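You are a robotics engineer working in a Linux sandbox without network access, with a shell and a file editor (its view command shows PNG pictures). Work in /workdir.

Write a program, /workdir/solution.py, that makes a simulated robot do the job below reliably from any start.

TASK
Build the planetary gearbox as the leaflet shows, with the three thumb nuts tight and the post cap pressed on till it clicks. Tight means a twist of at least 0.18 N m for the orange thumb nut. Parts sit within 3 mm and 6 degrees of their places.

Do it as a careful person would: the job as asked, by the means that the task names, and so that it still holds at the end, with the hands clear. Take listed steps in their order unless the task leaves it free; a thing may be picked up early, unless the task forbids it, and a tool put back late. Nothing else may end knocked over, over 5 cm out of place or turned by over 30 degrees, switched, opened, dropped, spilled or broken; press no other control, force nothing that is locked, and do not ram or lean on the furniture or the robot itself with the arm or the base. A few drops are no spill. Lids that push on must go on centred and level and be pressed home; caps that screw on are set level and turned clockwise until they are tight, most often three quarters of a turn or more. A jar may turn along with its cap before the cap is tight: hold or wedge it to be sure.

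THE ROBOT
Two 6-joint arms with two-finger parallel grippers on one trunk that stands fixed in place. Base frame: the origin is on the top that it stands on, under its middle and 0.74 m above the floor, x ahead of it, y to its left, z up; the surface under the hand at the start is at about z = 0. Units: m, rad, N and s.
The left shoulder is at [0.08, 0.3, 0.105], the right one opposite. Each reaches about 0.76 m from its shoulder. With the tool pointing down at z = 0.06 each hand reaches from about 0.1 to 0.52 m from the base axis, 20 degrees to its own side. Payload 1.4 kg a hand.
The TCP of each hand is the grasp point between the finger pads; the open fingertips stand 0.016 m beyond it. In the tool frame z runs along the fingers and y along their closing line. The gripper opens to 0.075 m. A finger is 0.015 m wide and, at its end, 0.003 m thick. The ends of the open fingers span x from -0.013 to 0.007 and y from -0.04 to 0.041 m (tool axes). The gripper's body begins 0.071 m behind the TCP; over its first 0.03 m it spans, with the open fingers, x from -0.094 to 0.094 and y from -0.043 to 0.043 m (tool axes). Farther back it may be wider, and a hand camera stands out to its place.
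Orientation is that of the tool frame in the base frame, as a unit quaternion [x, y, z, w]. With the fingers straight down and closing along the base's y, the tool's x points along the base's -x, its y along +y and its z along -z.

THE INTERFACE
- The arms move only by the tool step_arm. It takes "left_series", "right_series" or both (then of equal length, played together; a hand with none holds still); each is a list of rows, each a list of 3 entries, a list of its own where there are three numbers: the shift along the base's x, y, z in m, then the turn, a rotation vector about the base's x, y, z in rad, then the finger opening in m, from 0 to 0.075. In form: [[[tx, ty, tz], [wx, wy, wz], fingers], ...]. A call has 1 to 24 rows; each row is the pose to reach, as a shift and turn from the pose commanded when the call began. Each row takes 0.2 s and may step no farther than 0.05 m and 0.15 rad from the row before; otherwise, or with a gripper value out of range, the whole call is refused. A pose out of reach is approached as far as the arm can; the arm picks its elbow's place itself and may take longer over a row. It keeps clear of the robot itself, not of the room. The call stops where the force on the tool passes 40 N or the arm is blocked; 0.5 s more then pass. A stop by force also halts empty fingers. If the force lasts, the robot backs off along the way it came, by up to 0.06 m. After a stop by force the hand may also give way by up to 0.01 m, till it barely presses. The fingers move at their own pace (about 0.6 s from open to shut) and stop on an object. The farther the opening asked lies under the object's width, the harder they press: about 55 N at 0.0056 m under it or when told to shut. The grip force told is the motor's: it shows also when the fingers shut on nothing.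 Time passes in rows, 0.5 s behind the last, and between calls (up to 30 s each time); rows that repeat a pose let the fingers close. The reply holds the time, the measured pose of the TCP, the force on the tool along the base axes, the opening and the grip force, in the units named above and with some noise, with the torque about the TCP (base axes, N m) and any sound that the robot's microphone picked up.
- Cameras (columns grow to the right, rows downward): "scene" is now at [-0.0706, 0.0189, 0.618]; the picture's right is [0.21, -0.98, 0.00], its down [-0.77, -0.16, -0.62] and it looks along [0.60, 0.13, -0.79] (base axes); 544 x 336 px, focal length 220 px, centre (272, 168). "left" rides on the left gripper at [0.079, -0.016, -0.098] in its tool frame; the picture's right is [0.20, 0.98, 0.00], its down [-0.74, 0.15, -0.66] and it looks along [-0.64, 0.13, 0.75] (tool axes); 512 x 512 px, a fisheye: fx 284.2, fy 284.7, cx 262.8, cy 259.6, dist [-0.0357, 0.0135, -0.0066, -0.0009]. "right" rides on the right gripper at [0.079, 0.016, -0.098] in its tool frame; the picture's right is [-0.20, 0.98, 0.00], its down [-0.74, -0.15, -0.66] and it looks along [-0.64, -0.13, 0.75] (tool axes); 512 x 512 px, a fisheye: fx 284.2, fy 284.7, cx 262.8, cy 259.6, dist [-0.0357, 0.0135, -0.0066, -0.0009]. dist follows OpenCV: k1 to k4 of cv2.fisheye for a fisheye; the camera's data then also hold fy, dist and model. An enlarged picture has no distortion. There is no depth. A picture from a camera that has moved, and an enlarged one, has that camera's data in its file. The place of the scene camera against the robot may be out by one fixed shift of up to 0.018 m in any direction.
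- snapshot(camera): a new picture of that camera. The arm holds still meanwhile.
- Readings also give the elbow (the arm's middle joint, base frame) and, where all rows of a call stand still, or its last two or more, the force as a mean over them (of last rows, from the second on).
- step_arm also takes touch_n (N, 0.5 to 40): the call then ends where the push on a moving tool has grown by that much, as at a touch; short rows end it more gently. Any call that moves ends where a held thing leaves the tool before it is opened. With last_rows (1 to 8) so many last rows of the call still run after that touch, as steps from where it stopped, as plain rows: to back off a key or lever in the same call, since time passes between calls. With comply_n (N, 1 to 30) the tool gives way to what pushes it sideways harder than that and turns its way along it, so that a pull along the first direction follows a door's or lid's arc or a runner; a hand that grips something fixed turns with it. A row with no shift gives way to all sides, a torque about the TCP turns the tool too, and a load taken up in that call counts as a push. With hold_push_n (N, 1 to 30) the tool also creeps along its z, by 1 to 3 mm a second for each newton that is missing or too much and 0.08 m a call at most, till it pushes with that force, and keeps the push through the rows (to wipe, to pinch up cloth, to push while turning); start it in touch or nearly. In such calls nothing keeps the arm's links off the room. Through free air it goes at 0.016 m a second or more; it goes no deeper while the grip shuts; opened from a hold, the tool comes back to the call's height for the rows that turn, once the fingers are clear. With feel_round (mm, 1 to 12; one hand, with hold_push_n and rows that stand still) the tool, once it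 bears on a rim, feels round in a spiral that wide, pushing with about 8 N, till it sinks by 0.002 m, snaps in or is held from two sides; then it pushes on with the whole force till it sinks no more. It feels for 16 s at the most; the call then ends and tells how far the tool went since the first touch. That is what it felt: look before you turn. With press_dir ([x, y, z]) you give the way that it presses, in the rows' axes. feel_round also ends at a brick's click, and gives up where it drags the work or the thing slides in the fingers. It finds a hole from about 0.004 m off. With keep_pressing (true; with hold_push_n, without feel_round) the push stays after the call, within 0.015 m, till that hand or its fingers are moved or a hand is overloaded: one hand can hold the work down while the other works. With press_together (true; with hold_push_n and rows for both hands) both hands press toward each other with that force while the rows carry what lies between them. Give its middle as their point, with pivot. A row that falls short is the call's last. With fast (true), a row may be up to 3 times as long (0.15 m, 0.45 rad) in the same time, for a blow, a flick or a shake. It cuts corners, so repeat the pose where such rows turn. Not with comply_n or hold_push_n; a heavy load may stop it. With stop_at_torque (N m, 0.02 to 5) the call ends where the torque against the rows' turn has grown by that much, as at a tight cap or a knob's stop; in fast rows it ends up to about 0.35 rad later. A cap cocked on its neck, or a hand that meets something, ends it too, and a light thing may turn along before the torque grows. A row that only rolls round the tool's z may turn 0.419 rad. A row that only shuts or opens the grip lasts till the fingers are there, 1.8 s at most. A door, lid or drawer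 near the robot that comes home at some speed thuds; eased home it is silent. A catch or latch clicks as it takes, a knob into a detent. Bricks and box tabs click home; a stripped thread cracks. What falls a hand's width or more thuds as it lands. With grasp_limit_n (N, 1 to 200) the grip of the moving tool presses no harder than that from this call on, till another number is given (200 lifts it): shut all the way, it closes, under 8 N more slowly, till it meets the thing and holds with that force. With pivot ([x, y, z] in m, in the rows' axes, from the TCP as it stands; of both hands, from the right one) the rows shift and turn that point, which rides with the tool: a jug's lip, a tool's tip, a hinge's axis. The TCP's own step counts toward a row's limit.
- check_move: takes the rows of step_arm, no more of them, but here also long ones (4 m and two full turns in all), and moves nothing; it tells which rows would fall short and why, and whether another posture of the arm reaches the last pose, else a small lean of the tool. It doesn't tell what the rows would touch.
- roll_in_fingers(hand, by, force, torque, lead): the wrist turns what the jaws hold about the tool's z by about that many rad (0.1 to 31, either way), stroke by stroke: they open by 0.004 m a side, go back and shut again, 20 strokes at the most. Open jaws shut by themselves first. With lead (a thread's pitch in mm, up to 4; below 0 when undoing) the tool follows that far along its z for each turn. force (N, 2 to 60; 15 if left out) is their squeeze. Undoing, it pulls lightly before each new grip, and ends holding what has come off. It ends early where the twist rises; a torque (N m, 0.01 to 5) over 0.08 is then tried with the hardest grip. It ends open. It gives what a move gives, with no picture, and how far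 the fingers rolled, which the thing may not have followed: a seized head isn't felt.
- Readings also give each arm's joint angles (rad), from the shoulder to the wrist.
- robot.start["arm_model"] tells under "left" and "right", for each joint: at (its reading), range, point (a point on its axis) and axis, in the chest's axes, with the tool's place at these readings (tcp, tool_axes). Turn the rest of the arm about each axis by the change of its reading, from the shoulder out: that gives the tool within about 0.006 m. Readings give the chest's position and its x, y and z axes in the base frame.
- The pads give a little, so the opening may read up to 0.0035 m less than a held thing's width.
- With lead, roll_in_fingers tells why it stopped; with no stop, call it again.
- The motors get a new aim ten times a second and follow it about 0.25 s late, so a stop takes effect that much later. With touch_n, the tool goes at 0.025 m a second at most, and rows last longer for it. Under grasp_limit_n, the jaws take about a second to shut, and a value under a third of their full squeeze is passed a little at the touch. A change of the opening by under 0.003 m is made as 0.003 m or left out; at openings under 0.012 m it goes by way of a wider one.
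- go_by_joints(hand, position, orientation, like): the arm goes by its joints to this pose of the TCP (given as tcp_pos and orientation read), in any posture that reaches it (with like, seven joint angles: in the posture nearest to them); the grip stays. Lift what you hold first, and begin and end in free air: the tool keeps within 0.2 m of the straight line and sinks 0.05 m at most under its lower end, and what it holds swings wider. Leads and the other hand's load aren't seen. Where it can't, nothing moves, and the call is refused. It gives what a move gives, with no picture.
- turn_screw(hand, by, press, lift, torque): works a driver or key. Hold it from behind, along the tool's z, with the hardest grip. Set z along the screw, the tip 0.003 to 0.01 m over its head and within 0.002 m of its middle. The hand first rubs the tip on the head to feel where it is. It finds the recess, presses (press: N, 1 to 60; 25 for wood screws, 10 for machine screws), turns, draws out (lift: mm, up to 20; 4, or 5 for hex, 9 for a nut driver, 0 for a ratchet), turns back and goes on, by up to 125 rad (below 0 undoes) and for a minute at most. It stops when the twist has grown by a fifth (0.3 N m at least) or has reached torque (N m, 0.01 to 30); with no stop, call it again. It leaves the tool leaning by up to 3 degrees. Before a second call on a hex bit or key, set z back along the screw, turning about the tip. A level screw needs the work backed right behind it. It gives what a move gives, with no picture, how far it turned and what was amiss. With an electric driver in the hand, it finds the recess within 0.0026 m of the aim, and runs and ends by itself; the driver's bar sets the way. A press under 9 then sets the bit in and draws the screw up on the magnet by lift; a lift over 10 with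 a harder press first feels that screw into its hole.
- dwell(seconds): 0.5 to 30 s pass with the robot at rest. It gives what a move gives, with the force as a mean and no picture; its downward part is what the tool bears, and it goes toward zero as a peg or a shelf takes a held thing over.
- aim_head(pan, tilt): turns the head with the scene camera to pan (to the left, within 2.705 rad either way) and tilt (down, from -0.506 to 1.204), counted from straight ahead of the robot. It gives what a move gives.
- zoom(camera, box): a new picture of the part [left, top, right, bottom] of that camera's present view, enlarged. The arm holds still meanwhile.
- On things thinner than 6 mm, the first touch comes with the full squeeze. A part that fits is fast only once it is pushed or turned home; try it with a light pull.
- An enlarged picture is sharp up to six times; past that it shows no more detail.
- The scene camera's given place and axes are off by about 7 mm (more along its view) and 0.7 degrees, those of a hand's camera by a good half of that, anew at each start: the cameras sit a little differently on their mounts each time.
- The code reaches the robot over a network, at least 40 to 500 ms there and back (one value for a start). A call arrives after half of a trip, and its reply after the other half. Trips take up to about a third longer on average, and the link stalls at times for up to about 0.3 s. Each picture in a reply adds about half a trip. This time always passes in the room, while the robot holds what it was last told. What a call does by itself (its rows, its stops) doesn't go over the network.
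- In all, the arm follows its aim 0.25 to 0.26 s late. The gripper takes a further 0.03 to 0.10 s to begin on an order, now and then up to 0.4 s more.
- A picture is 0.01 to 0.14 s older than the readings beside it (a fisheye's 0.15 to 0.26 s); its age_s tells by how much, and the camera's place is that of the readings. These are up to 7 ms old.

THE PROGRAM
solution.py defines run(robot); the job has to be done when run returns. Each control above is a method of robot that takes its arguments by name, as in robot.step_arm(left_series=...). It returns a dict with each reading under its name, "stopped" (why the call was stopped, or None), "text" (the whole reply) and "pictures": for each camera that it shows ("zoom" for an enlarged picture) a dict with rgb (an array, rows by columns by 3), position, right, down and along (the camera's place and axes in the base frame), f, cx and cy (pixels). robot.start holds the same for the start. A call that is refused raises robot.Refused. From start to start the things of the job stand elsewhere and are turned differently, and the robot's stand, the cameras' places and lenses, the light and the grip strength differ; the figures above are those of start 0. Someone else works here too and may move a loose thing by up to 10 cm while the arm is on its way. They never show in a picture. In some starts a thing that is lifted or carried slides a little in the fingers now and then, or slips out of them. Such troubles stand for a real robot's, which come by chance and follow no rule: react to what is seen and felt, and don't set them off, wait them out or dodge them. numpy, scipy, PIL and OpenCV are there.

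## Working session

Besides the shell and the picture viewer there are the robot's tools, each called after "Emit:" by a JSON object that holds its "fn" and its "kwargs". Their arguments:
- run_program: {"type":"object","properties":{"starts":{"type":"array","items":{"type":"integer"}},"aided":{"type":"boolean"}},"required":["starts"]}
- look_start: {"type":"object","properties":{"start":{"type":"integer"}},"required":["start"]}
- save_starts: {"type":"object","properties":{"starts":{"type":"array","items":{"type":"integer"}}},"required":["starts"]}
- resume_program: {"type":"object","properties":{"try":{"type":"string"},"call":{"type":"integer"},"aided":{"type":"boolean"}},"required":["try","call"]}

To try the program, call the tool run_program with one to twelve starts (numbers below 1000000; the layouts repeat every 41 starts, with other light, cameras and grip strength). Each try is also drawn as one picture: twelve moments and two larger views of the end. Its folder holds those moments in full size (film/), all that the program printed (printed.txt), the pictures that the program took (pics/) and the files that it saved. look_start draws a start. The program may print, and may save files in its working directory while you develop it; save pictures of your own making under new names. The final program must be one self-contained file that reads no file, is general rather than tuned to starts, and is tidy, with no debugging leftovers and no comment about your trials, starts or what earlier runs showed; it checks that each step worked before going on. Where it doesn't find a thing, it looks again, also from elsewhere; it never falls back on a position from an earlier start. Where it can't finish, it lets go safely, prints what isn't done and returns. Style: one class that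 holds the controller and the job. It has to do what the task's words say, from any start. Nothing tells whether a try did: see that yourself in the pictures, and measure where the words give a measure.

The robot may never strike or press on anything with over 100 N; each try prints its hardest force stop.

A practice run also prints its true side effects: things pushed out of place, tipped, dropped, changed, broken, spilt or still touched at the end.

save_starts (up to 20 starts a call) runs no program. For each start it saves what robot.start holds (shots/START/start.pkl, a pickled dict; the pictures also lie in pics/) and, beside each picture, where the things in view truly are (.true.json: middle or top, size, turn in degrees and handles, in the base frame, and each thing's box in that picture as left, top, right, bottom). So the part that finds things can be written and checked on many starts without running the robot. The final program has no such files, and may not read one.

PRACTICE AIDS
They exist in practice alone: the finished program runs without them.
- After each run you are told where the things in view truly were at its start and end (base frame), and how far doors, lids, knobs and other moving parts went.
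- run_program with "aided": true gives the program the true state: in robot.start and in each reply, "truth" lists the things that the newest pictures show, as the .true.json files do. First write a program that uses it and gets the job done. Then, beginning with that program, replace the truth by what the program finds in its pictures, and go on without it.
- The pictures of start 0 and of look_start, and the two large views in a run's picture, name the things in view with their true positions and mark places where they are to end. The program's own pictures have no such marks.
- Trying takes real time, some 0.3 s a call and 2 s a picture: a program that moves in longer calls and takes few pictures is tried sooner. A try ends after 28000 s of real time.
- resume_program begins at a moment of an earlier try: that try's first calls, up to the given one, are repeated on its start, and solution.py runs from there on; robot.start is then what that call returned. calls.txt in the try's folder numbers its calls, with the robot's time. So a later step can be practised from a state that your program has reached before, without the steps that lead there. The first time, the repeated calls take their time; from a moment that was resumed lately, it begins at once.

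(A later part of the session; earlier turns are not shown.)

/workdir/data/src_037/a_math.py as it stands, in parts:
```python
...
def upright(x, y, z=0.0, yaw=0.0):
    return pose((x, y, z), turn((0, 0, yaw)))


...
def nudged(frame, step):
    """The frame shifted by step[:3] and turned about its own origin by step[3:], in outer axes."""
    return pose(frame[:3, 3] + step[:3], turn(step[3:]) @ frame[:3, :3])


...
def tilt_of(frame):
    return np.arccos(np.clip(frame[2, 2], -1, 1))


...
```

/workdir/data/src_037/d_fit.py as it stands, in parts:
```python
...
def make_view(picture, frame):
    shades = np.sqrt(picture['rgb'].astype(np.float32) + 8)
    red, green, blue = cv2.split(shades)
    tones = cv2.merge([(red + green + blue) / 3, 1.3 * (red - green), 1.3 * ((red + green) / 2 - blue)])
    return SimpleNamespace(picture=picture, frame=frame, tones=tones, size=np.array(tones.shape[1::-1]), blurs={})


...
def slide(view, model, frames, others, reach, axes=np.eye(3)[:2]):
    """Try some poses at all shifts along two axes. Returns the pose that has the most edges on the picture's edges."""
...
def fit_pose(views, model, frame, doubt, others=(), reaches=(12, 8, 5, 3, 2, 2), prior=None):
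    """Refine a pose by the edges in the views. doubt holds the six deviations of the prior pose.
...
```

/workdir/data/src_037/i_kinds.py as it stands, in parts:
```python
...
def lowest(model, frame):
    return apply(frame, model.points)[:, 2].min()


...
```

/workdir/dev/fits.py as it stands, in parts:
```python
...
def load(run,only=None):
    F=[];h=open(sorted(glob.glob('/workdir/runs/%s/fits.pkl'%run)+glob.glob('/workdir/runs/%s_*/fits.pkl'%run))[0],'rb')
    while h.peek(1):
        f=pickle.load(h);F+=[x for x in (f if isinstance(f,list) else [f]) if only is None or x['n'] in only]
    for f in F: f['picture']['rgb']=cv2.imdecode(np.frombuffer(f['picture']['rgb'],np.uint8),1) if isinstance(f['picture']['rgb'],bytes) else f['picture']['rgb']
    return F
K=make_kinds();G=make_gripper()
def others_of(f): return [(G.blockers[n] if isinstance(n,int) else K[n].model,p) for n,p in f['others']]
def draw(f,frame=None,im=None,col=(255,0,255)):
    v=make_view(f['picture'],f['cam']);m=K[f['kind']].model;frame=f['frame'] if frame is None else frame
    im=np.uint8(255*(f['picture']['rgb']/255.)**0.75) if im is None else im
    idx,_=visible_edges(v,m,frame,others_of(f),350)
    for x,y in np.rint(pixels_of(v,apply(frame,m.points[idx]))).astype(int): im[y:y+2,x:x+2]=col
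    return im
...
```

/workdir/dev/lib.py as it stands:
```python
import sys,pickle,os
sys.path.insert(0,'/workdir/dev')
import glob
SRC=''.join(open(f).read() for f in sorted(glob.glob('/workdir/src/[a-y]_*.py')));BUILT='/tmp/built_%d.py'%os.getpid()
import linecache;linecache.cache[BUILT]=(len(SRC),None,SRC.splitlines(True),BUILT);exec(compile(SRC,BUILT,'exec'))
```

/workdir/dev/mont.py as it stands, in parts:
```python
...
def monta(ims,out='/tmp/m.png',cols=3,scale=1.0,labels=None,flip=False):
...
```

View /workdir/runs/037_start20/film.png

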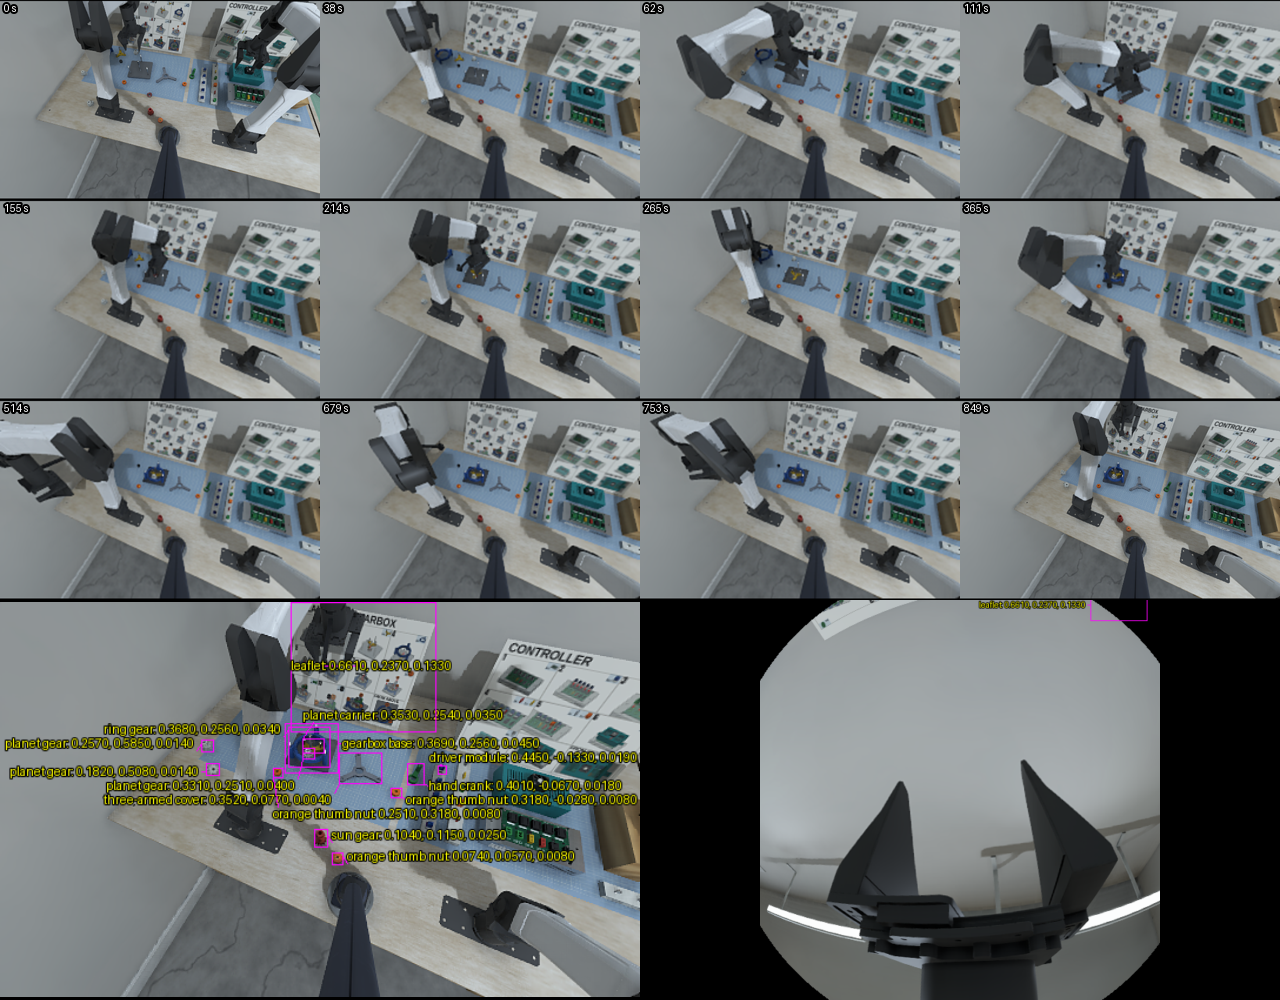

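```bash
cd /workdir && python - <<'E'
import pickle
L=pickle.load(open('runs/037_start20/log.pkl','rb'))
for i in (496,497,502,517,800,822):
    print(i,[t for t in L[i][2].get('truth') or [] if 'planet gear' in t['name'] and abs(t['centre'][1]-0.5)<0.06])
E
grep -E "plan |resting" runs/037_start20/notes.txt | tail -8 | cut -c1-200; awk '$2=="examine" && $3=="planet" {for(i=1;i<=NF;i++) if($i ~ /^t[0-9.]+\)$/) c=$(i+1); if (c>0.4) print}' runs/037_start20/notes.txt | tail -20; cat dev/fits.py; sed -n 1,200p src/h_find.py
```

```text
496 [{'name': 'planet gear', 'centre': [0.182, 0.508, 0.014], 'size': [0.034, 0.034, 0.027], 'yaw': 5.0, 'tilt': 120, 'foot_top_z': [-0.012, 0.04]}]
497 [{'name': 'planet gear', 'centre': [0.182, 0.508, 0.014], 'size': [0.034, 0.034, 0.027], 'yaw': 5.0, 'tilt': 120, 'foot_top_z': [-0.012, 0.04]}]
502 [{'name': 'planet gear', 'centre': [0.182, 0.508, 0.014], 'size': [0.034, 0.034, 0.027], 'yaw': 5.0, 'tilt': 120, 'foot_top_z': [-0.012, 0.04]}]
517 [{'name': 'planet gear', 'centre': [0.182, 0.508, 0.014], 'size': [0.034, 0.034, 0.027], 'yaw': 5.0, 'tilt': 120, 'foot_top_z': [-0.012, 0.04]}]
800 []
822 []
327 plan planet left 0.6797 (326.7 249.5 26.5 y7.4 t0.0) (499.2 326.7 -0.0 y-0.1 t0.0) (496.4 326.7 32.5 y-0.1 t154.2) 0
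480 plan planet left 0.5164 (375.0 230.5 26.5 y-112.6 t0.0) (75.1 444.5 -0.0 y13.4 t0.0) (75.4 444.0 31.9 y118.4 t171.4) 0
808 plan planet left inf (375.0 230.0 26.5 y-82.6 t0.0) (602.0 74.1 -0.0 y-1.1 t0.0) (601.4 74.1 31.9 y-1.1 t171.4) 0
811 plan planet left inf (375.0 230.0 26.5 y-82.6 t0.0) (602.0 74.1 -0.0 y-1.1 t0.0) (601.4 74.1 31.9 y-1.1 t171.4) 0
814 plan planet left inf (375.0 230.0 26.5 y-82.6 t0.0) (602.0 74.1 -0.0 y-1.1 t0.0) (601.4 74.1 31.9 y-1.1 t171.4) 0
817 plan planet left inf (375.0 230.0 26.5 y-82.6 t0.0) (602.0 74.1 -0.0 y-1.1 t0.0) (601.4 74.1 31.9 y-1.1 t171.4) 0
819 plan planet left inf (375.0 230.0 26.5 y-82.6 t0.0) (602.0 74.1 -0.0 y-1.1 t0.0) (601.4 74.1 31.9 y-1.1 t171.4) 0
822 plan planet left inf (375.0 230.0 26.5 y-82.6 t0.0) (602.0 74.1 -0.0 y-1.1 t0.0) (601.4 74.1 31.9 y-1.1 t171.4) 0
50 examine planet  (499.2 326.7 -0.0 y-0.1 t0.0) 0.6389  0.462 0.35
51 examine planet  (75.1 444.5 -0.0 y13.4 t0.0) 0.6264  0.4978 0.35
69 examine planet  (254.2 583.6 -0.0 y7.8 t0.0) 0.6845  0.3959 0.35
330 examine planet  (498.9 330.5 0.0 y0.1 t0.0) 0.6263  0.5279 0.35
483 examine planet  (76.8 444.4 0.0 y13.8 t0.0) 0.5837  0.5032 0.35
733 examine planet  (176.5 495.8 20.5 y70.6 t118.4) 0.4089  0.3015 0.42
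exec(open('/workdir/dev/lib.py').read())
from mont import monta
def load(run,only=None):
    F=[];h=open(sorted(glob.glob('/workdir/runs/%s/fits.pkl'%run)+glob.glob('/workdir/runs/%s_*/fits.pkl'%run))[0],'rb')
    while h.peek(1):
        f=pickle.load(h);F+=[x for x in (f if isinstance(f,list) else [f]) if only is None or x['n'] in only]
    for f in F: f['picture']['rgb']=cv2.imdecode(np.frombuffer(f['picture']['rgb'],np.uint8),1) if isinstance(f['picture']['rgb'],bytes) else f['picture']['rgb']
    return F
K=make_kinds();G=make_gripper()
def others_of(f): return [(G.blockers[n] if isinstance(n,int) else K[n].model,p) for n,p in f['others']]
def draw(f,frame=None,im=None,col=(255,0,255)):
    v=make_view(f['picture'],f['cam']);m=K[f['kind']].model;frame=f['frame'] if frame is None else frame
    im=np.uint8(255*(f['picture']['rgb']/255.)**0.75) if im is None else im
    idx,_=visible_edges(v,m,frame,others_of(f),350)
    for x,y in np.rint(pixels_of(v,apply(frame,m.points[idx]))).astype(int): im[y:y+2,x:x+2]=col
    return im
if __name__=='__main__':
    F=load(sys.argv[1],list(map(int,sys.argv[2].split(','))));ims=[];lab=[]
    for n in map(int,sys.argv[2].split(',')):
        fs=[f for f in F if f['n']==n];im=None
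        for f,c in zip(fs,[(255,0,255),(0,255,0),(255,255,0)]): im=draw(f,im=im,col=c)
        ims.append(im[::-1,::-1]);lab.append('%d '%n+' '.join('%s %.2f'%(f['what'],f['conf']) for f in fs))
    monta(ims,cols=int(sys.argv[3]) if len(sys.argv)>3 else 3,labels=lab,scale=float(sys.argv[4]) if len(sys.argv)>4 else 1)


# ---------------------------------------------------------------- finding parts by their colours
# A colour is the logarithm of red over green, of blue over green and of green, against the mat's; with deviations.

COLOURS = {
    'mat': ((0, 0, -0.1), (0.03, 0.03, 0.35)),
    'wood': ((0.2, -0.24, -0.2), (0.035, 0.055, 0.4)),
    'plain': ((0.1, -0.085, -0.4), (0.035, 0.05, 0.5)),
    'blue': ((-0.28, 0.38, -1.0), (0.12, 0.12, 0.45)),
    'yellow': ((0.27, -0.9, -0.3), (0.07, 0.2, 0.4)),
    'green': ((-0.42, -0.44, -0.5), (0.16, 0.14, 0.45)),
    'orange': ((0.68, -0.65, -0.5), (0.13, 0.2, 0.35)),
    'red': ((0.8, -0.14, -1.1), (0.22, 0.1, 0.45)),
}
LABELS = {name: number for number, name in enumerate([*COLOURS, 'dark'])}


def surroundings(values, size):
    """The median round each cell of a map, over a square of that many cells."""
    coarse = np.uint8(np.clip(values[::2, ::2] * 50 + 128, 0, 255))
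    return (cv2.resize(cv2.medianBlur(coarse, int(size / 4) * 2 + 1), values.shape[::-1]) - 127.5) / 50


def colour_labels(shades, cell):
    """For each cell of a map, the number of its colour. Plain and dark are also judged against the surroundings."""
    red, green, blue = cv2.split(shades)
    labels = np.argmin([sum(((channel - middle) / spread) ** 2 / 2 + float(np.log(spread)) for channel, middle, spread
                            in zip((red - green, blue - green, green), *colour)) for colour in COLOURS.values()], 0)
    paler = red - blue < surroundings(red - blue, 0.07 / cell) - 0.07
    labels[paler & (labels == LABELS['wood'])] = LABELS['plain']
    shade = surroundings(green, 0.07 / cell) - green
    labels[(shade > 0.15) & (red - green > 0.025) & (labels == LABELS['mat'])] = LABELS['plain']
    labels[(shade > np.where(labels == LABELS['plain'], 0.45, 0.7)) & (labels <= LABELS['plain'])] = LABELS['dark']
    return labels


def floor_map(view, tint, centre, half, cell, blockers):
    """The colours of a view, cast onto the table round a centre. What is hidden or out of view is -1."""
    low, steps = np.asarray(centre[:2]) - half, np.arange(int(2 * half / cell)) * cell
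    ground = np.stack(np.broadcast_arrays(low[0] + steps[:, None], low[1] + steps, 0.0), -1)
    local = apply(inverse(view.frame), ground)
    pixels = project(view.picture, local)
    shown = (unit(local)[..., 2] > 0.55) & np.all((pixels >= 0) & (pixels < view.size), -1)
    coarse = ground[::4, ::4]
    free = np.uint8(unhidden(view, coarse.reshape(-1, 3), blockers).reshape(coarse.shape[:2]))
    shown &= cv2.erode(free, np.ones((2, 2)), anchor=(0, 0)).repeat(4, 0).repeat(4, 1)[:len(steps), :len(steps)] > 0
    labels = colour_labels(sample(log_colours(view.picture, 0.8), pixels) - tint.astype(np.float32), cell)
    return SimpleNamespace(low=low, cell=cell, eye=view.frame[:3, 3], labels=np.where(shown, labels, -1))


def shadow_match(floor, signs, kind, frame, reach):
    """Slide a part's outline, as cast onto the table, over the map. Returns how well it fits at best, and where."""
    points = apply(frame, kind.dots)
    cast = floor.eye[:2] + (points[:, :2] - floor.eye[:2]) * floor.eye[2] / (floor.eye[2] - points[:, 2:])
    cells = np.rint((cast - floor.low) / floor.cell).astype(int)
    band, slack = int(np.ceil(4 * MM / floor.cell)), int(reach / floor.cell)
    corner = cells.min(0) - band - 1
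    shadow = np.zeros(cells.max(0) - corner + band + 2, np.uint8)
    shadow[tuple((cells - corner).T)] = 1
    shadow = cv2.morphologyEx(shadow, cv2.MORPH_CLOSE, np.ones((3, 3), np.uint8))
    around = cv2.dilate(shadow, cv2.getStructuringElement(cv2.MORPH_ELLIPSE, (2 * band + 1,) * 2)) - shadow
    template = (0.6 * shadow / shadow.sum() - 0.4 * around / around.sum()).astype(np.float32)
    shift = np.float32([[1, 0, slack - corner[1]], [0, 1, slack - corner[0]]])
    window = cv2.warpAffine(signs, shift, (shadow.shape[1] + 2 * slack, shadow.shape[0] + 2 * slack))
    scores = cv2.matchTemplate(window, template, cv2.TM_CCORR)
    best = np.array(np.unravel_index(np.argmax(scores), scores.shape))
    return scores.max(), pose(np.r_[(best - slack) * floor.cell * (1 - kind.height / 2 / floor.eye[2]), 0]) @ frame


def sightings(floor, kind, rest):
    """Scores and poses of what looks like this kind of part, resting in this way, on a map; the best first."""
    own = np.isin(floor.labels, [LABELS[name] for name in kind.colours])
    signs = np.where(floor.labels < 0, 0, 2 * own - 1).astype(np.float32)
    key = np.uint8(own if kind.colours[0] == 'plain' else floor.labels == LABELS[kind.colours[0]])
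    key = cv2.morphologyEx(cv2.morphologyEx(key, cv2.MORPH_CLOSE, np.ones((2, 2))), cv2.MORPH_OPEN,
                           np.ones((int(np.ceil(kind.thinnest / floor.cell)),) * 2))
    _, _, stats, centres = cv2.connectedComponentsWithStats(key)
    areas, found = stats[1:, 4] * floor.cell ** 2 / kind.area, []
    period = FULL if on_its_side(rest) else kind.outline_period
    for centre in centres[1:][(areas > 0.15) & (areas < 8)]:
        spot = floor.low + centre[::-1] * floor.cell
        spot += (floor.eye[:2] - spot) * kind.height / 3 / floor.eye[2]
        score, frame = max((shadow_match(floor, signs, kind, upright(*spot, 0, yaw) @ rest, 0.01 + 0.5 * kind.radius)
                            for yaw in np.arange(0, period or 0.1, 0.2)), key=lambda match: match[0])
        if score > 0.25:
            found.append(max((shadow_match(floor, signs, kind, nudged(frame, yaw * np.eye(6)[5]), 0.008)
                              for yaw in (np.linspace(-0.15, 0.15, 7) if period else [0.0])), key=lambda match: match[0]))
    return sorted(found, key=lambda match: -match[0])
```

```bash
cd /workdir && grep -n "examine planet  (60[0-9]" runs/037_start20/notes.txt | head -5; awk '$2=="examine" && $3=="planet" {for(i=1;i<=NF;i++) if($i ~ /^t[0-9.]+\)$/) c=$(i+1); if (c>0.33) print}' runs/037_start20/notes.txt | tail -20; ls -la runs/037_start20/fits.pkl; cat > /tmp/v.py <<'E'
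exec(open('/workdir/dev/fits.py').read().split("if __name__")[0])
ns=[502,517,733,int(sys.argv[1])]
F=load('037_start20',ns);ims=[];lab=[]
for n in ns:
    fs=[f for f in F if f['n']==n];f=max(fs,key=lambda f:f['conf'])
    ims.append(draw(f)[::-1,::-1]);lab.append('%d %.2f'%(n,f['conf']))
monta(ims,cols=2,labels=lab,scale=1)
E
N=$(grep "examine planet  (602.0" runs/037_start20/notes.txt | head -1 | cut -d' ' -f1); python /tmp/v.py $N; sed -n 1,77p src/c_parts.py
```

```text
257:524 examine planet  (607.3 415.2 16.6 y-154.8 t90.0) 0.2749  0.1214 0.42
264:524 examine planet  (601.5 416.5 20.5 y-162.6 t118.4) 0.3038  0.1449 0.42
266:524 examine planet  (600.0 418.3 20.5 y-24.8 t118.4) 0.3699  0.1681 0.42
267:524 examine planet  (602.1 412.8 20.5 y22.0 t118.4) 0.2674  0.1643 0.42
346:586 examine planet  (603.5 104.2 16.6 y22.5 t90.0) 0.2693  0.1155 0.42
607 examine planet  (177.6 495.5 20.5 y74.9 t118.4) 0.3322  0.3008 0.42
624 examine planet  (178.2 493.9 20.5 y68.8 t118.4) 0.3369  0.3186 0.42
650 examine planet  (590.1 53.5 16.6 y76.6 t90.0) 0.3353  0.2137 0.42
651 examine planet  (609.9 88.3 16.6 y80.7 t90.0) 0.3422  0.1365 0.42
651 examine planet  (600.6 104.9 20.5 y-17.6 t118.4) 0.373  0.1681 0.42
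686 examine planet  (178.1 495.6 20.5 y74.7 t118.4) 0.3407  0.2824 0.42
733 examine planet  (176.5 495.8 20.5 y70.6 t118.4) 0.4089  0.3015 0.42
738 examine planet  (178.9 494.5 20.5 y71.3 t118.4) 0.3783  0.3106 0.42
807 examine planet  (600.1 406.2 20.5 y39.2 t118.4) 0.3525  0.1311 0.42
807 examine planet  (605.7 412.0 20.5 y148.7 t118.4) 0.3473  0.1638 0.42
808 examine planet  (602.0 74.1 -0.0 y-1.1 t0.0) 0.3588  0.1015 0.35
808 examine planet  (595.7 85.1 16.6 y-81.0 t90.0) 0.3451  0.1421 0.42
808 examine planet  (591.8 70.7 16.6 y19.0 t90.0) 0.3348  0.1408 0.42
808 examine planet  (587.4 72.9 16.6 y46.6 t90.0) 0.3455  0.1559 0.42
808 examine planet  (605.7 75.2 16.6 y111.0 t90.0) 0.3839  0.1408 0.42
808 examine planet  (610.5 86.7 16.6 y-170.7 t90.0) 0.3562  0.1274 0.42
808 examine planet  (611.2 78.8 20.5 y123.5 t118.4) 0.3786  0.1678 0.42
808 examine planet  (594.5 91.8 20.5 y-111.2 t118.4) 0.3637  0.1633 0.42
808 examine planet  (591.5 90.2 20.5 y-69.0 t118.4) 0.387  0.1474 0.42
808 examine planet  (591.9 67.2 20.5 y67.8 t118.4) 0.3493  0.152 0.42
-rw-r--r-- 1 agent agent 160100006 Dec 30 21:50 runs/037_start20/fits.pkl


# ---------------------------------------------------------------- the parts of the kit (mm, standing upright)

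THIRDS = np.radians([90, 210, 330])
STUDS, PINS = polar(62.2, THIRDS), polar(30.1, THIRDS + np.pi)
POST_TOP, STUD_TOP, PIN_TOP = 89.0, 78.0, 30.7


def rod(radius, bottom, top, chamfer=0.0, at=(0, 0)):
    tip = [(radius, top - chamfer), (radius - chamfer, top)] if chamfer else [(radius, top)]
    return turned([(radius, bottom), *tip], at, 24 if radius < 6 else 48 if radius < 20 else 96)


def gear(flank, bevelled, phase=0.0):
    middle, end = toothed(12, flank, phase), toothed(12, bevelled, phase)
    return stacked([(end, 0), (middle, 1.6), (middle, 12.4), (end, 14)])


def part_shapes():
    """The solids and the holes of each kind of part."""
    gaps = toothed(36, [(43.5, 2.9), (45.2, 2.35), (48.0, 1.25)])
    wide_gaps = toothed(36, [(43.7, 3.15), (45.2, 2.9), (48.0, 1.8)])
    lobes = [toothed(14, [(12.2 - less, 2.3), (12.6 - less, 1.7), (12.95 - less, 0.6)]) for less in (0, 0.6)]
    return {
        'base': ([prism(boxed(-70.2, 70.2, -58.2, 76.2, 7.5), 0, 10), rod(4.8, 10, POST_TOP, 1.6),
                  *[rod(2.75, 10, STUD_TOP, 0.85, at) for at in STUDS]], []),
        'bearing': ([turned([(13.9, 0), (15, 1.1), (15, 7.9), (13.9, 9), (12.2, 9), (12.19, 8.7), (8.01, 8.7), (8, 9)])],
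                    [turned([(5.95, 0), (5.05, 0.9), (5.05, 8.1), (5.95, 9)])]),
        'carrier': ([prism(spoked(3, 14, 8, 8, 30.1, -np.pi / 2), 0, 7.5),
                     *[rod(4, 7.5, PIN_TOP, 1.6, at) for at in PINS]], [rod(5.2, 0, 7.5)]),
        'ring': ([rod(56.2, 17.3, 30.7, 0.6), *[rod(8.45, 0, 48, 0.6, at) for at in STUDS]],
                 [stacked([(gaps, 17.3), (gaps, 29.3), (wide_gaps, 30.7)]),
                  *[rod(3.35, 0, 48, 0, at) for at in STUDS]]),
        'planet': ([gear([(12.4, 1.86), (14.55, 1.98), (17.05, 0.74)], [(11.9, 0.92), (14.55, 0.48), (15.8, 0.21)]),
                    rod(9.07, 14, 27, 0.63)], [turned([(4.3, 0), (4.3, 26.4), (4.9, 27)])]),
        'sun': ([gear([(12.2, 1.57), (14.1, 2.06), (17.05, 0.73)], [(11.7, 0.8), (14.1, 0.5), (15.85, 0.2)], np.pi / 12),
                 rod(11.67, 14, 41, 0.7), prism(boxed(-8.1, 8.1, -8.1, 8.1), 41, 50)], [rod(5.1, 0, 50)]),
        'cover': ([prism(spoked(3, 21, 8, 9.5, 62.2, np.pi / 2), 0, 8)],
                  [rod(12.25, 0, 8), *[rod(3.45, 0, 8, 0, at) for at in STUDS]]),
        'nut': ([rod(6, 0, 5.5), stacked([(lobes[0], 5.5), (lobes[0], 15.4), (lobes[1], 16)]), rod(4.35, 15.99, 16.01),
                 rod(4.35, -0.01, 0.01)], [rod(3.3, -0.01, 16.01)]),
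        'crank': ([prism(spoked(1, 15.5, 7, 7.5, 35), 0, 10), rod(7.5, 10, 36, 2, (35, 0))],
                  [prism(boxed(-8.45, 8.45, -8.45, 8.45), 0, 10)]),
        'cap': ([turned([(9.6, 0), (10, 0.4), (10, 9.2), (9.5, 10.15), (10, 11.1), (10, 13.5), (8.5, 15)])],
                [rod(5.2, 0, 10)]),
    }


# ---------------------------------------------------------------- the gripper (mm, tool frame)

def finger_shape(grown=0.0):
    """The finger on the side of +y, its pad at y = 0."""
    sections = [(-71, -94, 4, 25), (-57, -94, 4, 25), (-45, -61, 3.3, 21), (-28, -41.5, 2.4, 14),
                (-14, -29.5, 1.6, 8.3), (0, -18, 0.9, 5.7), (15.5 + grown, -4.5, 0, 3)]
    return stacked([(boxed(back - grown, 7 + grown, inner - grown, outer + grown), z)
                    for z, back, inner, outer in sections])


def hull_points(model, fine, coarse):
    return np.concatenate([thinned(model.points, fine), thinned(model.skin, coarse)])


def make_gripper():
    """Points on a finger and on the rest of the hand, and both fingers a little enlarged, as they block the view."""
    finger = make_model([finger_shape()], cell=1.0)
    body = make_model([prism(boxed(-94, 8, -44, 44), -92, -63), prism(boxed(-15, 80, -24, 24), -128, -114),
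                       prism(boxed(73, 107, -33, 33), -131, -96), rod(33, -190, -92, 0, (-44, 0))], cell=2.0)
    grown = finger_shape(2.0)
    return SimpleNamespace(
        finger=hull_points(finger, 2.5 * MM, 6 * MM), body=hull_points(body, 7 * MM, 9 * MM),
        blockers=[make_model([loft], cell=1.0) for loft in (grown, grown[:, ::-1] * [1, -1, 1])])


def hand_points(gripper, opening):
    finger = gripper.finger + (0, opening / 2, 0)
    return np.concatenate([finger, finger * [1, -1, 1], gripper.body])
```

View /tmp/m.png

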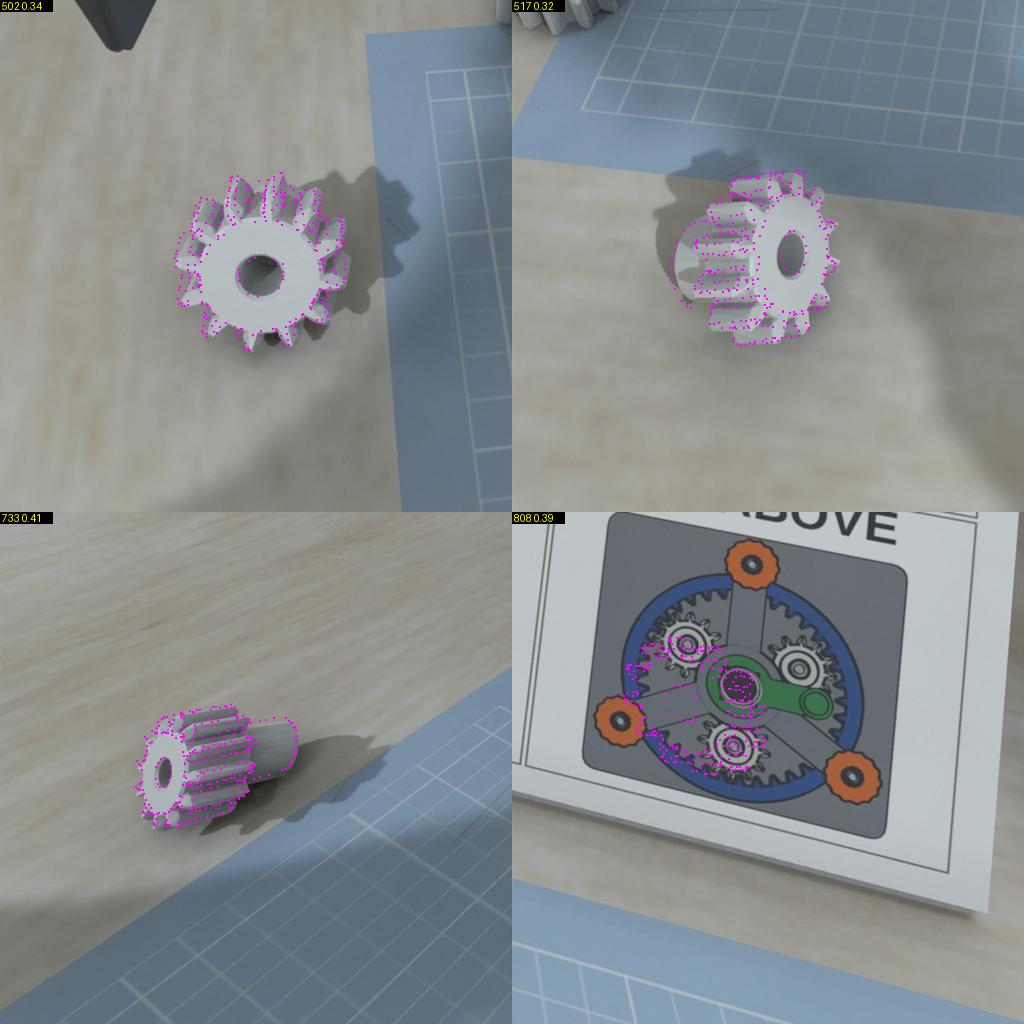

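```bash
cd /workdir && cat > /tmp/s.py <<'E'
import glob,re,pickle,numpy as np,collections
NM={'base':'gearbox base','bearing':'sealed bearing','carrier':'planet carrier','ring':'ring gear','planet':'planet gear','sun':'sun gear','cover':'three-armed cover','nut':'orange thumb nut','crank':'hand crank','cap':'post cap'}
T=collections.defaultdict(list);Fa=collections.defaultdict(list)
for d in sorted(glob.glob('runs/03[4-7]_*')):
    try: L=pickle.load(open(d+'/log.pkl','rb'))
    except Exception: continue
    best={}
    for l in open(d+'/notes.txt'):
        m=re.match(r'(\d+) examine (\w+)\s+\((\S+) (\S+) (\S+) y(\S+) t(\S+)\) (\S+)\s+(\S+) (\S+)',l)
        if not m: continue
        n=int(m[1]);k=m[2];x,y,z,yaw,t,c,s,need=map(float,m.groups()[2:])
        if n>=len(L): continue
        tr=[q for q in (L[n][2].get('truth') or []) if q['name']==NM[k] and np.hypot(q['centre'][0]*1e3-x,q['centre'][1]*1e3-y)<35 and abs(q['tilt']-t)<15]
        key=(n,k,bool(tr))
        if key not in best or c>best[key][0]: best[key]=(c,s,t,x,y,d[5:],n)
    for (n,k,ok),v in best.items(): (T if ok else Fa)[k].append(v)
for k in NM:
    a=sorted(T[k]);b=sorted(Fa[k])[::-1]
    print(k,len(a),len(b));print('  true lowest',[(round(v[0],2),round(v[1],2),int(v[2])) for v in a[:10]]);print('  true lowest score',[(round(v[0],2),round(v[1],2),int(v[2])) for v in sorted(a,key=lambda v:v[1])[:8]]);print('  false highest',[(round(v[0],2),round(v[1],2),int(v[2]),int(v[3])) for v in b[:8]])
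E
python /tmp/s.py; python - <<'E'
import pickle,glob
for d in sorted(glob.glob('/workdir/runs/03[67]_*')):
    s=pickle.load(open(d+'/states.pkl','rb'));k=sorted(x for x in s if x!='start')[0]
    L=pickle.load(open(d+'/log.pkl','rb'))
    lf=[t for _,_,r in L for t in r.get('truth') or [] if t['name']=='leaflet']
    print(d[-12:],{a:round(b,3) for a,b in vars(s[k]['mat']).items()},'max x',round(max(p['pose'][0,3] for p in s[k]['loose']),3),lf[0]['centre'] if lf else '',lf[0]['size'] if lf else '')
E
```

```text
base 36 0
  true lowest [(0.29, 0.25, 0), (0.29, 0.23, 0), (0.43, 0.55, 0), (0.43, 0.53, 0), (0.43, 0.3, 0), (0.43, 0.39, 0), (0.43, 0.52, 0), (0.44, 0.51, 0), (0.48, 0.33, 0), (0.61, 0.53, 0)]
  true lowest score [(0.29, 0.23, 0), (0.29, 0.25, 0), (0.43, 0.3, 0), (0.48, 0.33, 0), (0.43, 0.39, 0), (0.74, 0.44, 0), (0.79, 0.46, 0), (0.72, 0.47, 0)]
  false highest []
bearing 64 4
  true lowest [(0.54, 0.85, 0), (0.54, 0.82, 0), (0.55, 0.68, 0), (0.55, 0.66, 0), (0.56, 0.67, 0), (0.57, 0.69, 0), (0.57, 0.68, 0), (0.57, 0.73, 0), (0.57, 0.72, 0), (0.57, 0.71, 0)]
  true lowest score [(0.62, 0.6, 0), (0.61, 0.64, 0), (0.63, 0.64, 0), (0.6, 0.65, 0), (0.59, 0.65, 0), (0.6, 0.66, 0), (0.55, 0.66, 0), (0.61, 0.67, 0)]
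  false highest [(0.38, 0.41, 90, 423), (0.37, 0.3, 90, 426), (0.24, 0.17, 0, 239), (0.2, 0.17, 0, 111)]
carrier 56 0
  true lowest [(0.73, 0.68, 0), (0.74, 0.66, 0), (0.75, 0.71, 0), (0.76, 0.71, 0), (0.76, 0.7, 0), (0.77, 0.64, 0), (0.77, 0.7, 0), (0.77, 0.67, 0), (0.77, 0.64, 0), (0.77, 0.77, 0)]
  true lowest score [(0.78, 0.64, 0), (0.77, 0.64, 0), (0.77, 0.64, 0), (0.85, 0.66, 0), (0.74, 0.66, 0), (0.78, 0.66, 0), (0.82, 0.66, 0), (0.8, 0.66, 0)]
  false highest []
ring 65 1
  true lowest [(0.53, 0.49, 0), (0.6, 0.43, 0), (0.6, 0.48, 0), (0.61, 0.51, 0), (0.61, 0.47, 0), (0.62, 0.49, 0), (0.62, 0.54, 0), (0.62, 0.52, 0), (0.63, 0.53, 0), (0.63, 0.47, 0)]
  true lowest score [(0.64, 0.41, 0), (0.6, 0.43, 0), (0.64, 0.43, 0), (0.68, 0.44, 0), (0.69, 0.44, 0), (0.67, 0.45, 0), (0.69, 0.47, 0), (0.63, 0.47, 0)]
  false highest [(0.15, 0.05, 0, 453)]
planet 213 109
  true lowest [(0.26, 0.22, 118), (0.28, 0.28, 118), (0.31, 0.29, 118), (0.32, 0.31, 118), (0.32, 0.31, 118), (0.33, 0.3, 118), (0.34, 0.32, 118), (0.34, 0.29, 118), (0.34, 0.28, 118), (0.34, 0.33, 118)]
  true lowest score [(0.26, 0.22, 118), (0.28, 0.28, 118), (0.34, 0.28, 118), (0.35, 0.29, 118), (0.34, 0.29, 118), (0.31, 0.29, 118), (0.5, 0.29, 0), (0.33, 0.3, 118)]
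  false highest [(0.39, 0.15, 118, 591), (0.38, 0.28, 180, 388), (0.37, 0.17, 118, 600), (0.37, 0.17, 118, 600), (0.36, 0.22, 90, 355), (0.36, 0.15, 118, 597), (0.35, 0.13, 118, 600), (0.35, 0.27, 180, 418)]
sun 79 22
  true lowest [(0.4, 0.42, 100), (0.44, 0.49, 100), (0.46, 0.38, 100), (0.53, 0.48, 100), (0.56, 0.45, 100), (0.6, 0.6, 100), (0.62, 0.5, 0), (0.64, 0.57, 0), (0.64, 0.57, 0), (0.64, 0.47, 0)]
  true lowest score [(0.46, 0.38, 100), (0.66, 0.39, 0), (0.68, 0.39, 0), (0.65, 0.42, 0), (0.4, 0.42, 100), (0.65, 0.44, 0), (0.56, 0.45, 100), (0.73, 0.45, 0)]
  false highest [(0.27, 0.12, 98, 233), (0.23, 0.2, 0, 255), (0.23, 0.17, 100, 261), (0.21, 0.13, 100, 222), (0.21, 0.15, 98, 414), (0.2, 0.12, 100, 406), (0.2, 0.12, 0, 324), (0.2, 0.14, 98, 172)]
cover 59 0
  true lowest [(0.61, 0.55, 0), (0.62, 0.61, 0), (0.64, 0.66, 0), (0.65, 0.63, 0), (0.65, 0.62, 0), (0.66, 0.6, 0), (0.66, 0.57, 0), (0.66, 0.63, 0), (0.66, 0.64, 0), (0.67, 0.64, 0)]
  true lowest score [(0.61, 0.55, 0), (0.66, 0.57, 0), (0.69, 0.59, 0), (0.72, 0.59, 0), (0.7, 0.6, 0), (0.66, 0.6, 0), (0.62, 0.61, 0), (0.65, 0.62, 0)]
  false highest []
nut 193 72
  true lowest [(0.47, 0.53, 90), (0.52, 0.73, 0), (0.52, 0.49, 90), (0.53, 0.55, 90), (0.54, 0.52, 90), (0.55, 0.6, 90), (0.55, 0.6, 90), (0.55, 0.59, 90), (0.55, 0.6, 90), (0.57, 0.67, 90)]
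  true lowest score [(0.52, 0.49, 90), (0.54, 0.52, 90), (0.47, 0.53, 90), (0.6, 0.54, 90), (0.71, 0.54, 90), (0.53, 0.55, 90), (0.61, 0.58, 90), (0.65, 0.58, 90)]
  false highest [(0.81, 0.8, 0, 432), (0.77, 0.8, 0, 255), (0.67, 0.71, 180, 382), (0.58, 0.65, 0, 432), (0.57, 0.58, 180, 352), (0.57, 0.56, 180, 193), (0.5, 0.56, 180, 403), (0.49, 0.58, 180, 420)]
crank 69 25
  true lowest [(0.28, 0.17, 0), (0.3, 0.44, 150), (0.33, 0.26, 0), (0.38, 0.23, 0), (0.42, 0.4, 150), (0.44, 0.54, 150), (0.66, 0.66, 0), (0.68, 0.65, 0), (0.68, 0.65, 0), (0.68, 0.66, 0)]
  true lowest score [(0.28, 0.17, 0), (0.38, 0.23, 0), (0.33, 0.26, 0), (0.42, 0.4, 150), (0.3, 0.44, 150), (0.69, 0.5, 0), (0.44, 0.54, 150), (0.8, 0.58, 90)]
  false highest [(0.58, 0.45, 0, 505), (0.43, 0.23, 150, 317), (0.42, 0.44, 150, 223), (0.39, 0.19, 150, 565), (0.38, 0.4, 150, 269), (0.35, 0.36, 90, 458), (0.33, 0.19, 90, 374), (0.3, 0.41, 150, 218)]
cap 64 28
  true lowest [(0.26, 0.32, 90), (0.28, 0.33, 90), (0.3, 0.29, 90), (0.45, 0.61, 0), (0.46, 0.48, 90), (0.48, 0.6, 0), (0.49, 0.42, 90), (0.49, 0.6, 0), (0.5, 0.63, 0), (0.53, 0.58, 90)]
  true lowest score [(0.3, 0.29, 90), (0.26, 0.32, 90), (0.28, 0.33, 90), (0.49, 0.42, 90), (0.46, 0.48, 90), (0.68, 0.51, 90), (0.53, 0.53, 90), (0.71, 0.53, 90)]
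  false highest [(0.57, 0.54, 0, 344), (0.51, 0.51, 180, 436), (0.49, 0.5, 0, 345), (0.48, 0.55, 180, 387), (0.48, 0.53, 180, 332), (0.46, 0.51, 180, 216), (0.45, 0.66, 180, 324), (0.45, 0.47, 180, 398)]
036_start129 {'near': np.float64(0.153), 'far': np.float64(0.486), 'left': np.float64(0.329), 'right': np.float64(-0.291)} max x 0.431 [0.603, 0.011, 0.133] [0.42, 0.193, 0.265]
/036_start84 {'near': np.float64(0.108), 'far': np.float64(0.444), 'left': np.float64(0.383), 'right': np.float64(-0.237)} max x 0.41 [0.566, 0.1, 0.133] [0.42, 0.193, 0.265]
/036_start86 {'near': np.float64(0.198), 'far': np.float64(0.534), 'left': np.float64(0.581), 'right': np.float64(-0.039)} max x 0.518 [0.662, 0.329, 0.133] [0.42, 0.193, 0.265]
/036_start90 {'near': np.float64(0.207), 'far': np.float64(0.543), 'left': np.float64(0.377), 'right': np.float64(-0.243)} max x 0.47 [0.633, 0.027, 0.133] [0.42, 0.193, 0.265]
/036_start91 {'near': np.float64(0.207), 'far': np.float64(0.54), 'left': np.float64(0.329), 'right': np.float64(-0.291)} max x 0.48 [0.657, 0.057, 0.133] [0.42, 0.193, 0.265]
/036_start92 {'near': np.float64(0.201), 'far': np.float64(0.537), 'left': np.float64(0.578), 'right': np.float64(-0.042)} max x 0.503 [0.661, 0.218, 0.133] [0.42, 0.193, 0.265]
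/036_start93 {'near': np.float64(0.207), 'far': np.float64(0.543), 'left': np.float64(0.578), 'right': np.float64(-0.042)} max x 0.54 [0.658, 0.233, 0.133] [0.42, 0.193, 0.265]
/036_start95 {'near': np.float64(0.204), 'far': np.float64(0.537), 'left': np.float64(0.38), 'right': np.float64(-0.24)} max x 0.48 [0.658, 0.095, 0.133] [0.42, 0.193, 0.265]
/037_start16 {'near': np.float64(0.216), 'far': np.float64(0.549), 'left': np.float64(0.329), 'right': np.float64(-0.291)} max x 0.516 [0.654, -0.004, 0.133] [0.42, 0.193, 0.265]
/037_start17 {'near': np.float64(0.213), 'far': np.float64(0.549), 'left': np.float64(0.578), 'right': np.float64(-0.042)} max x 0.493 [0.664, 0.244, 0.133] [0.42, 0.193, 0.265]
037_start170 {'near': np.float64(0.153), 'far': np.float64(0.489), 'left': np.float64(0.329), 'right': np.float64(-0.291)} max x 0.429 [0.603, 0.011, 0.133] [0.42, 0.193, 0.265]
/037_start18 {'near': np.float64(0.207), 'far': np.float64(0.54), 'left': np.float64(0.38), 'right': np.float64(-0.24)} max x 0.517 [0.633, 0.016, 0.133] [0.42, 0.193, 0.265]
/037_start19 {'near': np.float64(0.162), 'far': np.float64(0.495), 'left': np.float64(0.335), 'right': np.float64(-0.285)} max x 0.458 [0.594, -0.014, 0.133] [0.42, 0.193, 0.265]
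/037_start20 {'near': np.float64(0.204), 'far': np.float64(0.54), 'left': np.float64(0.578), 'right': np.float64(-0.042)} max x 0.499 [0.661, 0.237, 0.133] [0.42, 0.193, 0.265]
/037_start94 {'near': np.float64(0.207), 'far': np.float64(0.543), 'left': np.float64(0.479), 'right': np.float64(-0.141)} max x 0.452 [0.641, 0.197, 0.133] [0.42, 0.193, 0.265]
/037_start96 {'near': np.float64(0.21), 'far': np.float64(0.543), 'left': np.float64(0.581), 'right': np.float64(-0.039)} max x 0.497 [0.668, 0.284, 0.133] [0.42, 0.193, 0.265]
```

```bash
cd /workdir && cat > /tmp/v.py <<'E'
exec(open('/workdir/dev/fits.py').read().split("if __name__")[0])
np.set_printoptions(precision=2,suppress=True,linewidth=200)
ns=[502,517,607,624,686,733,738]
F=load('037_start20',ns);ims=[];lab=[]
k=K['planet']
for n in ns:
    fs=[f for f in F if f['n']==n];f=max(fs,key=lambda f:f['conf'])
    v=make_view(f['picture'],f['cam']);o=others_of(f)
    a=fit_pose([v],k.model,f['frame'],(0.01,0.01,0.001,0.05,0.05,0.2),o,(7,4,3,2,2))
    res=[]
    for roll in np.radians(np.arange(-15,15,5)):
        g=f['frame']@upright(0,0,0,roll)
        s,g=slide(v,k.model,[nudged(g,np.r_[0,0,0,0,0,y]) for y in np.linspace(-.15,.15,7)],o,0.006)
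        res.append((*fit_pose([v],k.model,g,(0.01,0.01,0.001,0.05,0.05,0.2),o,(7,4,3,2,2)),s))
    b=max(res,key=lambda r:r[1])
    down=b[0][2,:3]
    print(n,'%.2f free %.2f'%(f['conf'],a[1]),np.array([r[1] for r in res]),np.array([r[2] for r in res]),fmt(b[0]) if 0 else '',np.degrees(tilt_of(b[0])),'bearing',np.degrees(np.arctan2(-down[1],-down[0]))%30,'low',lowest(k.model,b[0])*1e3)
    ims.append(draw(f,b[0])[::-1,::-1]);lab.append('%d %.2f'%(n,b[1]))
monta(ims[:4],cols=2,labels=lab,scale=1)
E
python /tmp/v.py
```

```text
502 0.34 free 0.38 [0.23 0.59 0.6  0.38 0.33 0.25] [0.15 0.34 0.45 0.35 0.26 0.16]  120.02399535123286 bearing 22.451967562498755 low -0.5682057765154132
517 0.32 free 0.36 [0.37 0.56 0.56 0.36 0.27 0.25] [0.23 0.42 0.4  0.33 0.23 0.2 ]  120.11501781757455 bearing 22.84039958471298 low -0.7083478877720033
607 0.33 free 0.35 [0.27 0.58 0.58 0.35 0.28 0.25] [0.2  0.39 0.43 0.31 0.25 0.19]  120.07691945321557 bearing 22.47824566304487 low -0.6646009510524152
624 0.34 free 0.36 [0.37 0.55 0.55 0.36 0.32 0.29] [0.31 0.4  0.36 0.34 0.29 0.3 ]  120.54610520664524 bearing 22.543106446899905 low -0.3772062100286626
686 0.34 free 0.35 [0.29 0.59 0.59 0.35 0.28 0.24] [0.22 0.38 0.4  0.29 0.22 0.2 ]  120.14270819921295 bearing 22.638289351847245 low -0.7050128824063195
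733 0.41 free 0.45 [0.56 0.66 0.66 0.45 0.37 0.35] [0.33 0.39 0.4  0.31 0.3  0.29]  120.23020448016767 bearing 22.42533495395775 low -0.4130104242204141
738 0.38 free 0.40 [0.42 0.6  0.6  0.4  0.3  0.33] [0.33 0.44 0.36 0.32 0.23 0.26]  120.11151375394931 bearing 22.752829677322627 low -0.3091906109299152
```

```bash
cd /workdir && cat > dev/nuts.py <<'E'
import glob,sys,pickle,numpy as np
for d in sorted(glob.glob('/workdir/runs/%s*'%sys.argv[1])):
    L=pickle.load(open(d+'/log.pkl','rb'));cur=[];print('==',d[14:])
    def base(n):
        for i in range(n,0,-1):
            b=[t for t in L[i][2].get('truth') or [] if t['name']=='gearbox base']
            if b: return b[0]
    first=None
    for l in open(d+'/notes.txt'):
        w=l.split()
        if w[1]=='turn' and w[2]!='back': cur.append((int(w[0]),*map(float,w[2:5])))
        if w[1]=='stroke': st=l.strip()
        if w[1]=='CHECKPOINT' and cur:
            a=np.array(cur);b0,b1=base(cur[0][0]),base(int(w[0]))
            print('  n%d'%cur[-1][0],st[:40],'wound %.1f'%(a[-1,1]+a[-1,2]),'free %.2f'%np.median(a[:7,3]),'last',' '.join('%.2f'%x for x in a[-9:,3]),'base d%.0f y%.0f'%(1e3*np.hypot(*np.subtract(b1['centre'],b0['centre'])[:2]),(b1['yaw']-b0['yaw']+180)%360-180));cur=[]
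E
python dev/nuts.py 037
```

```text
== 037_start16
  n1035 857 stroke left 6.458 4.363 0.225 wound 38.6 free 0.04 last 0.07 0.07 0.06 0.06 0.04 0.03 0.11 0.36 0.42 base d0 y0
  n1251 1082 stroke left 6.807 4.538 0 wound 38.4 free 0.05 last 0.01 0.05 0.02 0.07 0.01 0.03 0.10 0.36 0.47 base d2 y2
  n1506 1384 stroke left 7.505 3.491 0.225 wound 38.3 free 0.03 last 0.07 0.05 0.08 0.03 0.06 0.09 0.26 0.35 0.41 base d0 y0
== 037_start17
  n838 723 stroke left 8.203 4.189 0.225 wound 38.2 free 0.05 last 0.05 0.07 0.07 -0.02 0.04 0.03 0.10 0.36 0.44 base d1 y-1
  n1049 929 stroke left 8.552 4.363 0.225 wound 38.1 free 0.06 last 0.09 0.02 0.03 0.08 0.17 0.18 0.27 0.35 0.41 base d0 y1
  n1890 1775 stroke left 8.029 3.84 0.225 wound 38.2 free 0.05 last 0.02 0.05 0.06 0.01 0.02 0.09 0.12 0.38 0.44 base d3 y-1
== 037_start170
  n1031 898 stroke left 7.505 3.491 0.225 wound 40.3 free 0.04 last 0.05 0.05 0.00 0.00 0.02 0.09 0.29 0.39 0.43 base d2 y-2
  n1250 1127 stroke left 7.505 3.316 0.225 wound 38.4 free 0.04 last 0.04 0.15 0.16 0.15 0.21 0.32 0.31 0.39 0.43 base d1 y-1
  n1959 1837 stroke right 9.25 5.236 0.225 wound 38.2 free 0.04 last 0.09 0.05 0.03 0.02 0.06 0.09 0.12 0.37 0.42 base d0 y0
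== 037_start18
  n1056 940 stroke left 7.679 3.665 0.225 wound 38.3 free 0.05 last 0.04 0.06 0.03 0.07 0.05 0.09 0.28 0.36 0.42 base d1 y-2
  n1353 1317 stroke left 7.33 3.491 0 wound 38.1 free 0.05 last 0.02 0.03 0.04 0.04 0.06 0.07 0.13 0.39 0.48 base d24 y17
  n1611 1413 stroke right 8.029 5.934 0.45 wound 38.4 free 0.07 last 0.03 0.05 0.07 0.04 0.13 0.27 0.20 0.35 0.40 base d1 y0
== 037_start19
  n1651 1533 stroke left 7.505 3.491 0.225 wound 38.4 free 0.06 last 0.09 0.04 0.02 0.05 0.10 0.29 0.15 0.38 0.35 base d3 y-2
  n1827 1700 stroke left 7.33 3.316 0.225 wound 38.5 free 0.06 last 0.05 0.07 0.05 0.05 0.23 0.29 0.33 0.37 0.49 base d2 y-3
  n2021 1884 stroke right 9.425 5.236 0.225 wound 38.3 free 0.02 last 0.05 0.05 0.04 0.00 0.04 0.05 0.22 0.35 0.42 base d1 y1
== 037_start20
== 037_start94
  n1069 946 stroke left 7.854 3.84 0.225 wound 38.9 free 0.03 last 0.08 0.07 0.06 0.12 0.21 0.21 0.32 0.38 0.43 base d1 y-1
  n1321 1206 stroke left 7.854 3.665 0.225 wound 38.2 free 0.04 last 0.03 0.03 0.02 0.06 0.03 0.12 0.10 0.37 0.42 base d0 y0
  n1505 1374 stroke left 7.505 3.665 0 wound 40.5 free 0.04 last 0.04 0.05 0.05 0.05 0.06 0.03 0.13 0.34 0.41 base d1 y0
== 037_start96
  n876 759 stroke left 8.029 3.84 0.225 wound 38.3 free 0.07 last 0.04 0.08 0.08 0.06 0.09 0.06 0.30 0.40 0.48 base d2 y0
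  n1159 1039 stroke left 8.378 4.189 0.225 wound 38.5 free 0.05 last 0.08 0.05 0.08 0.08 0.21 0.29 0.31 0.37 0.42 base d17 y-14
  n1424 1310 stroke left 8.552 4.363 0.225 wound 38.3 free 0.04 last 0.03 0.06 0.05 0.08 0.07 0.11 0.30 0.37 0.43 base d2 y0
```

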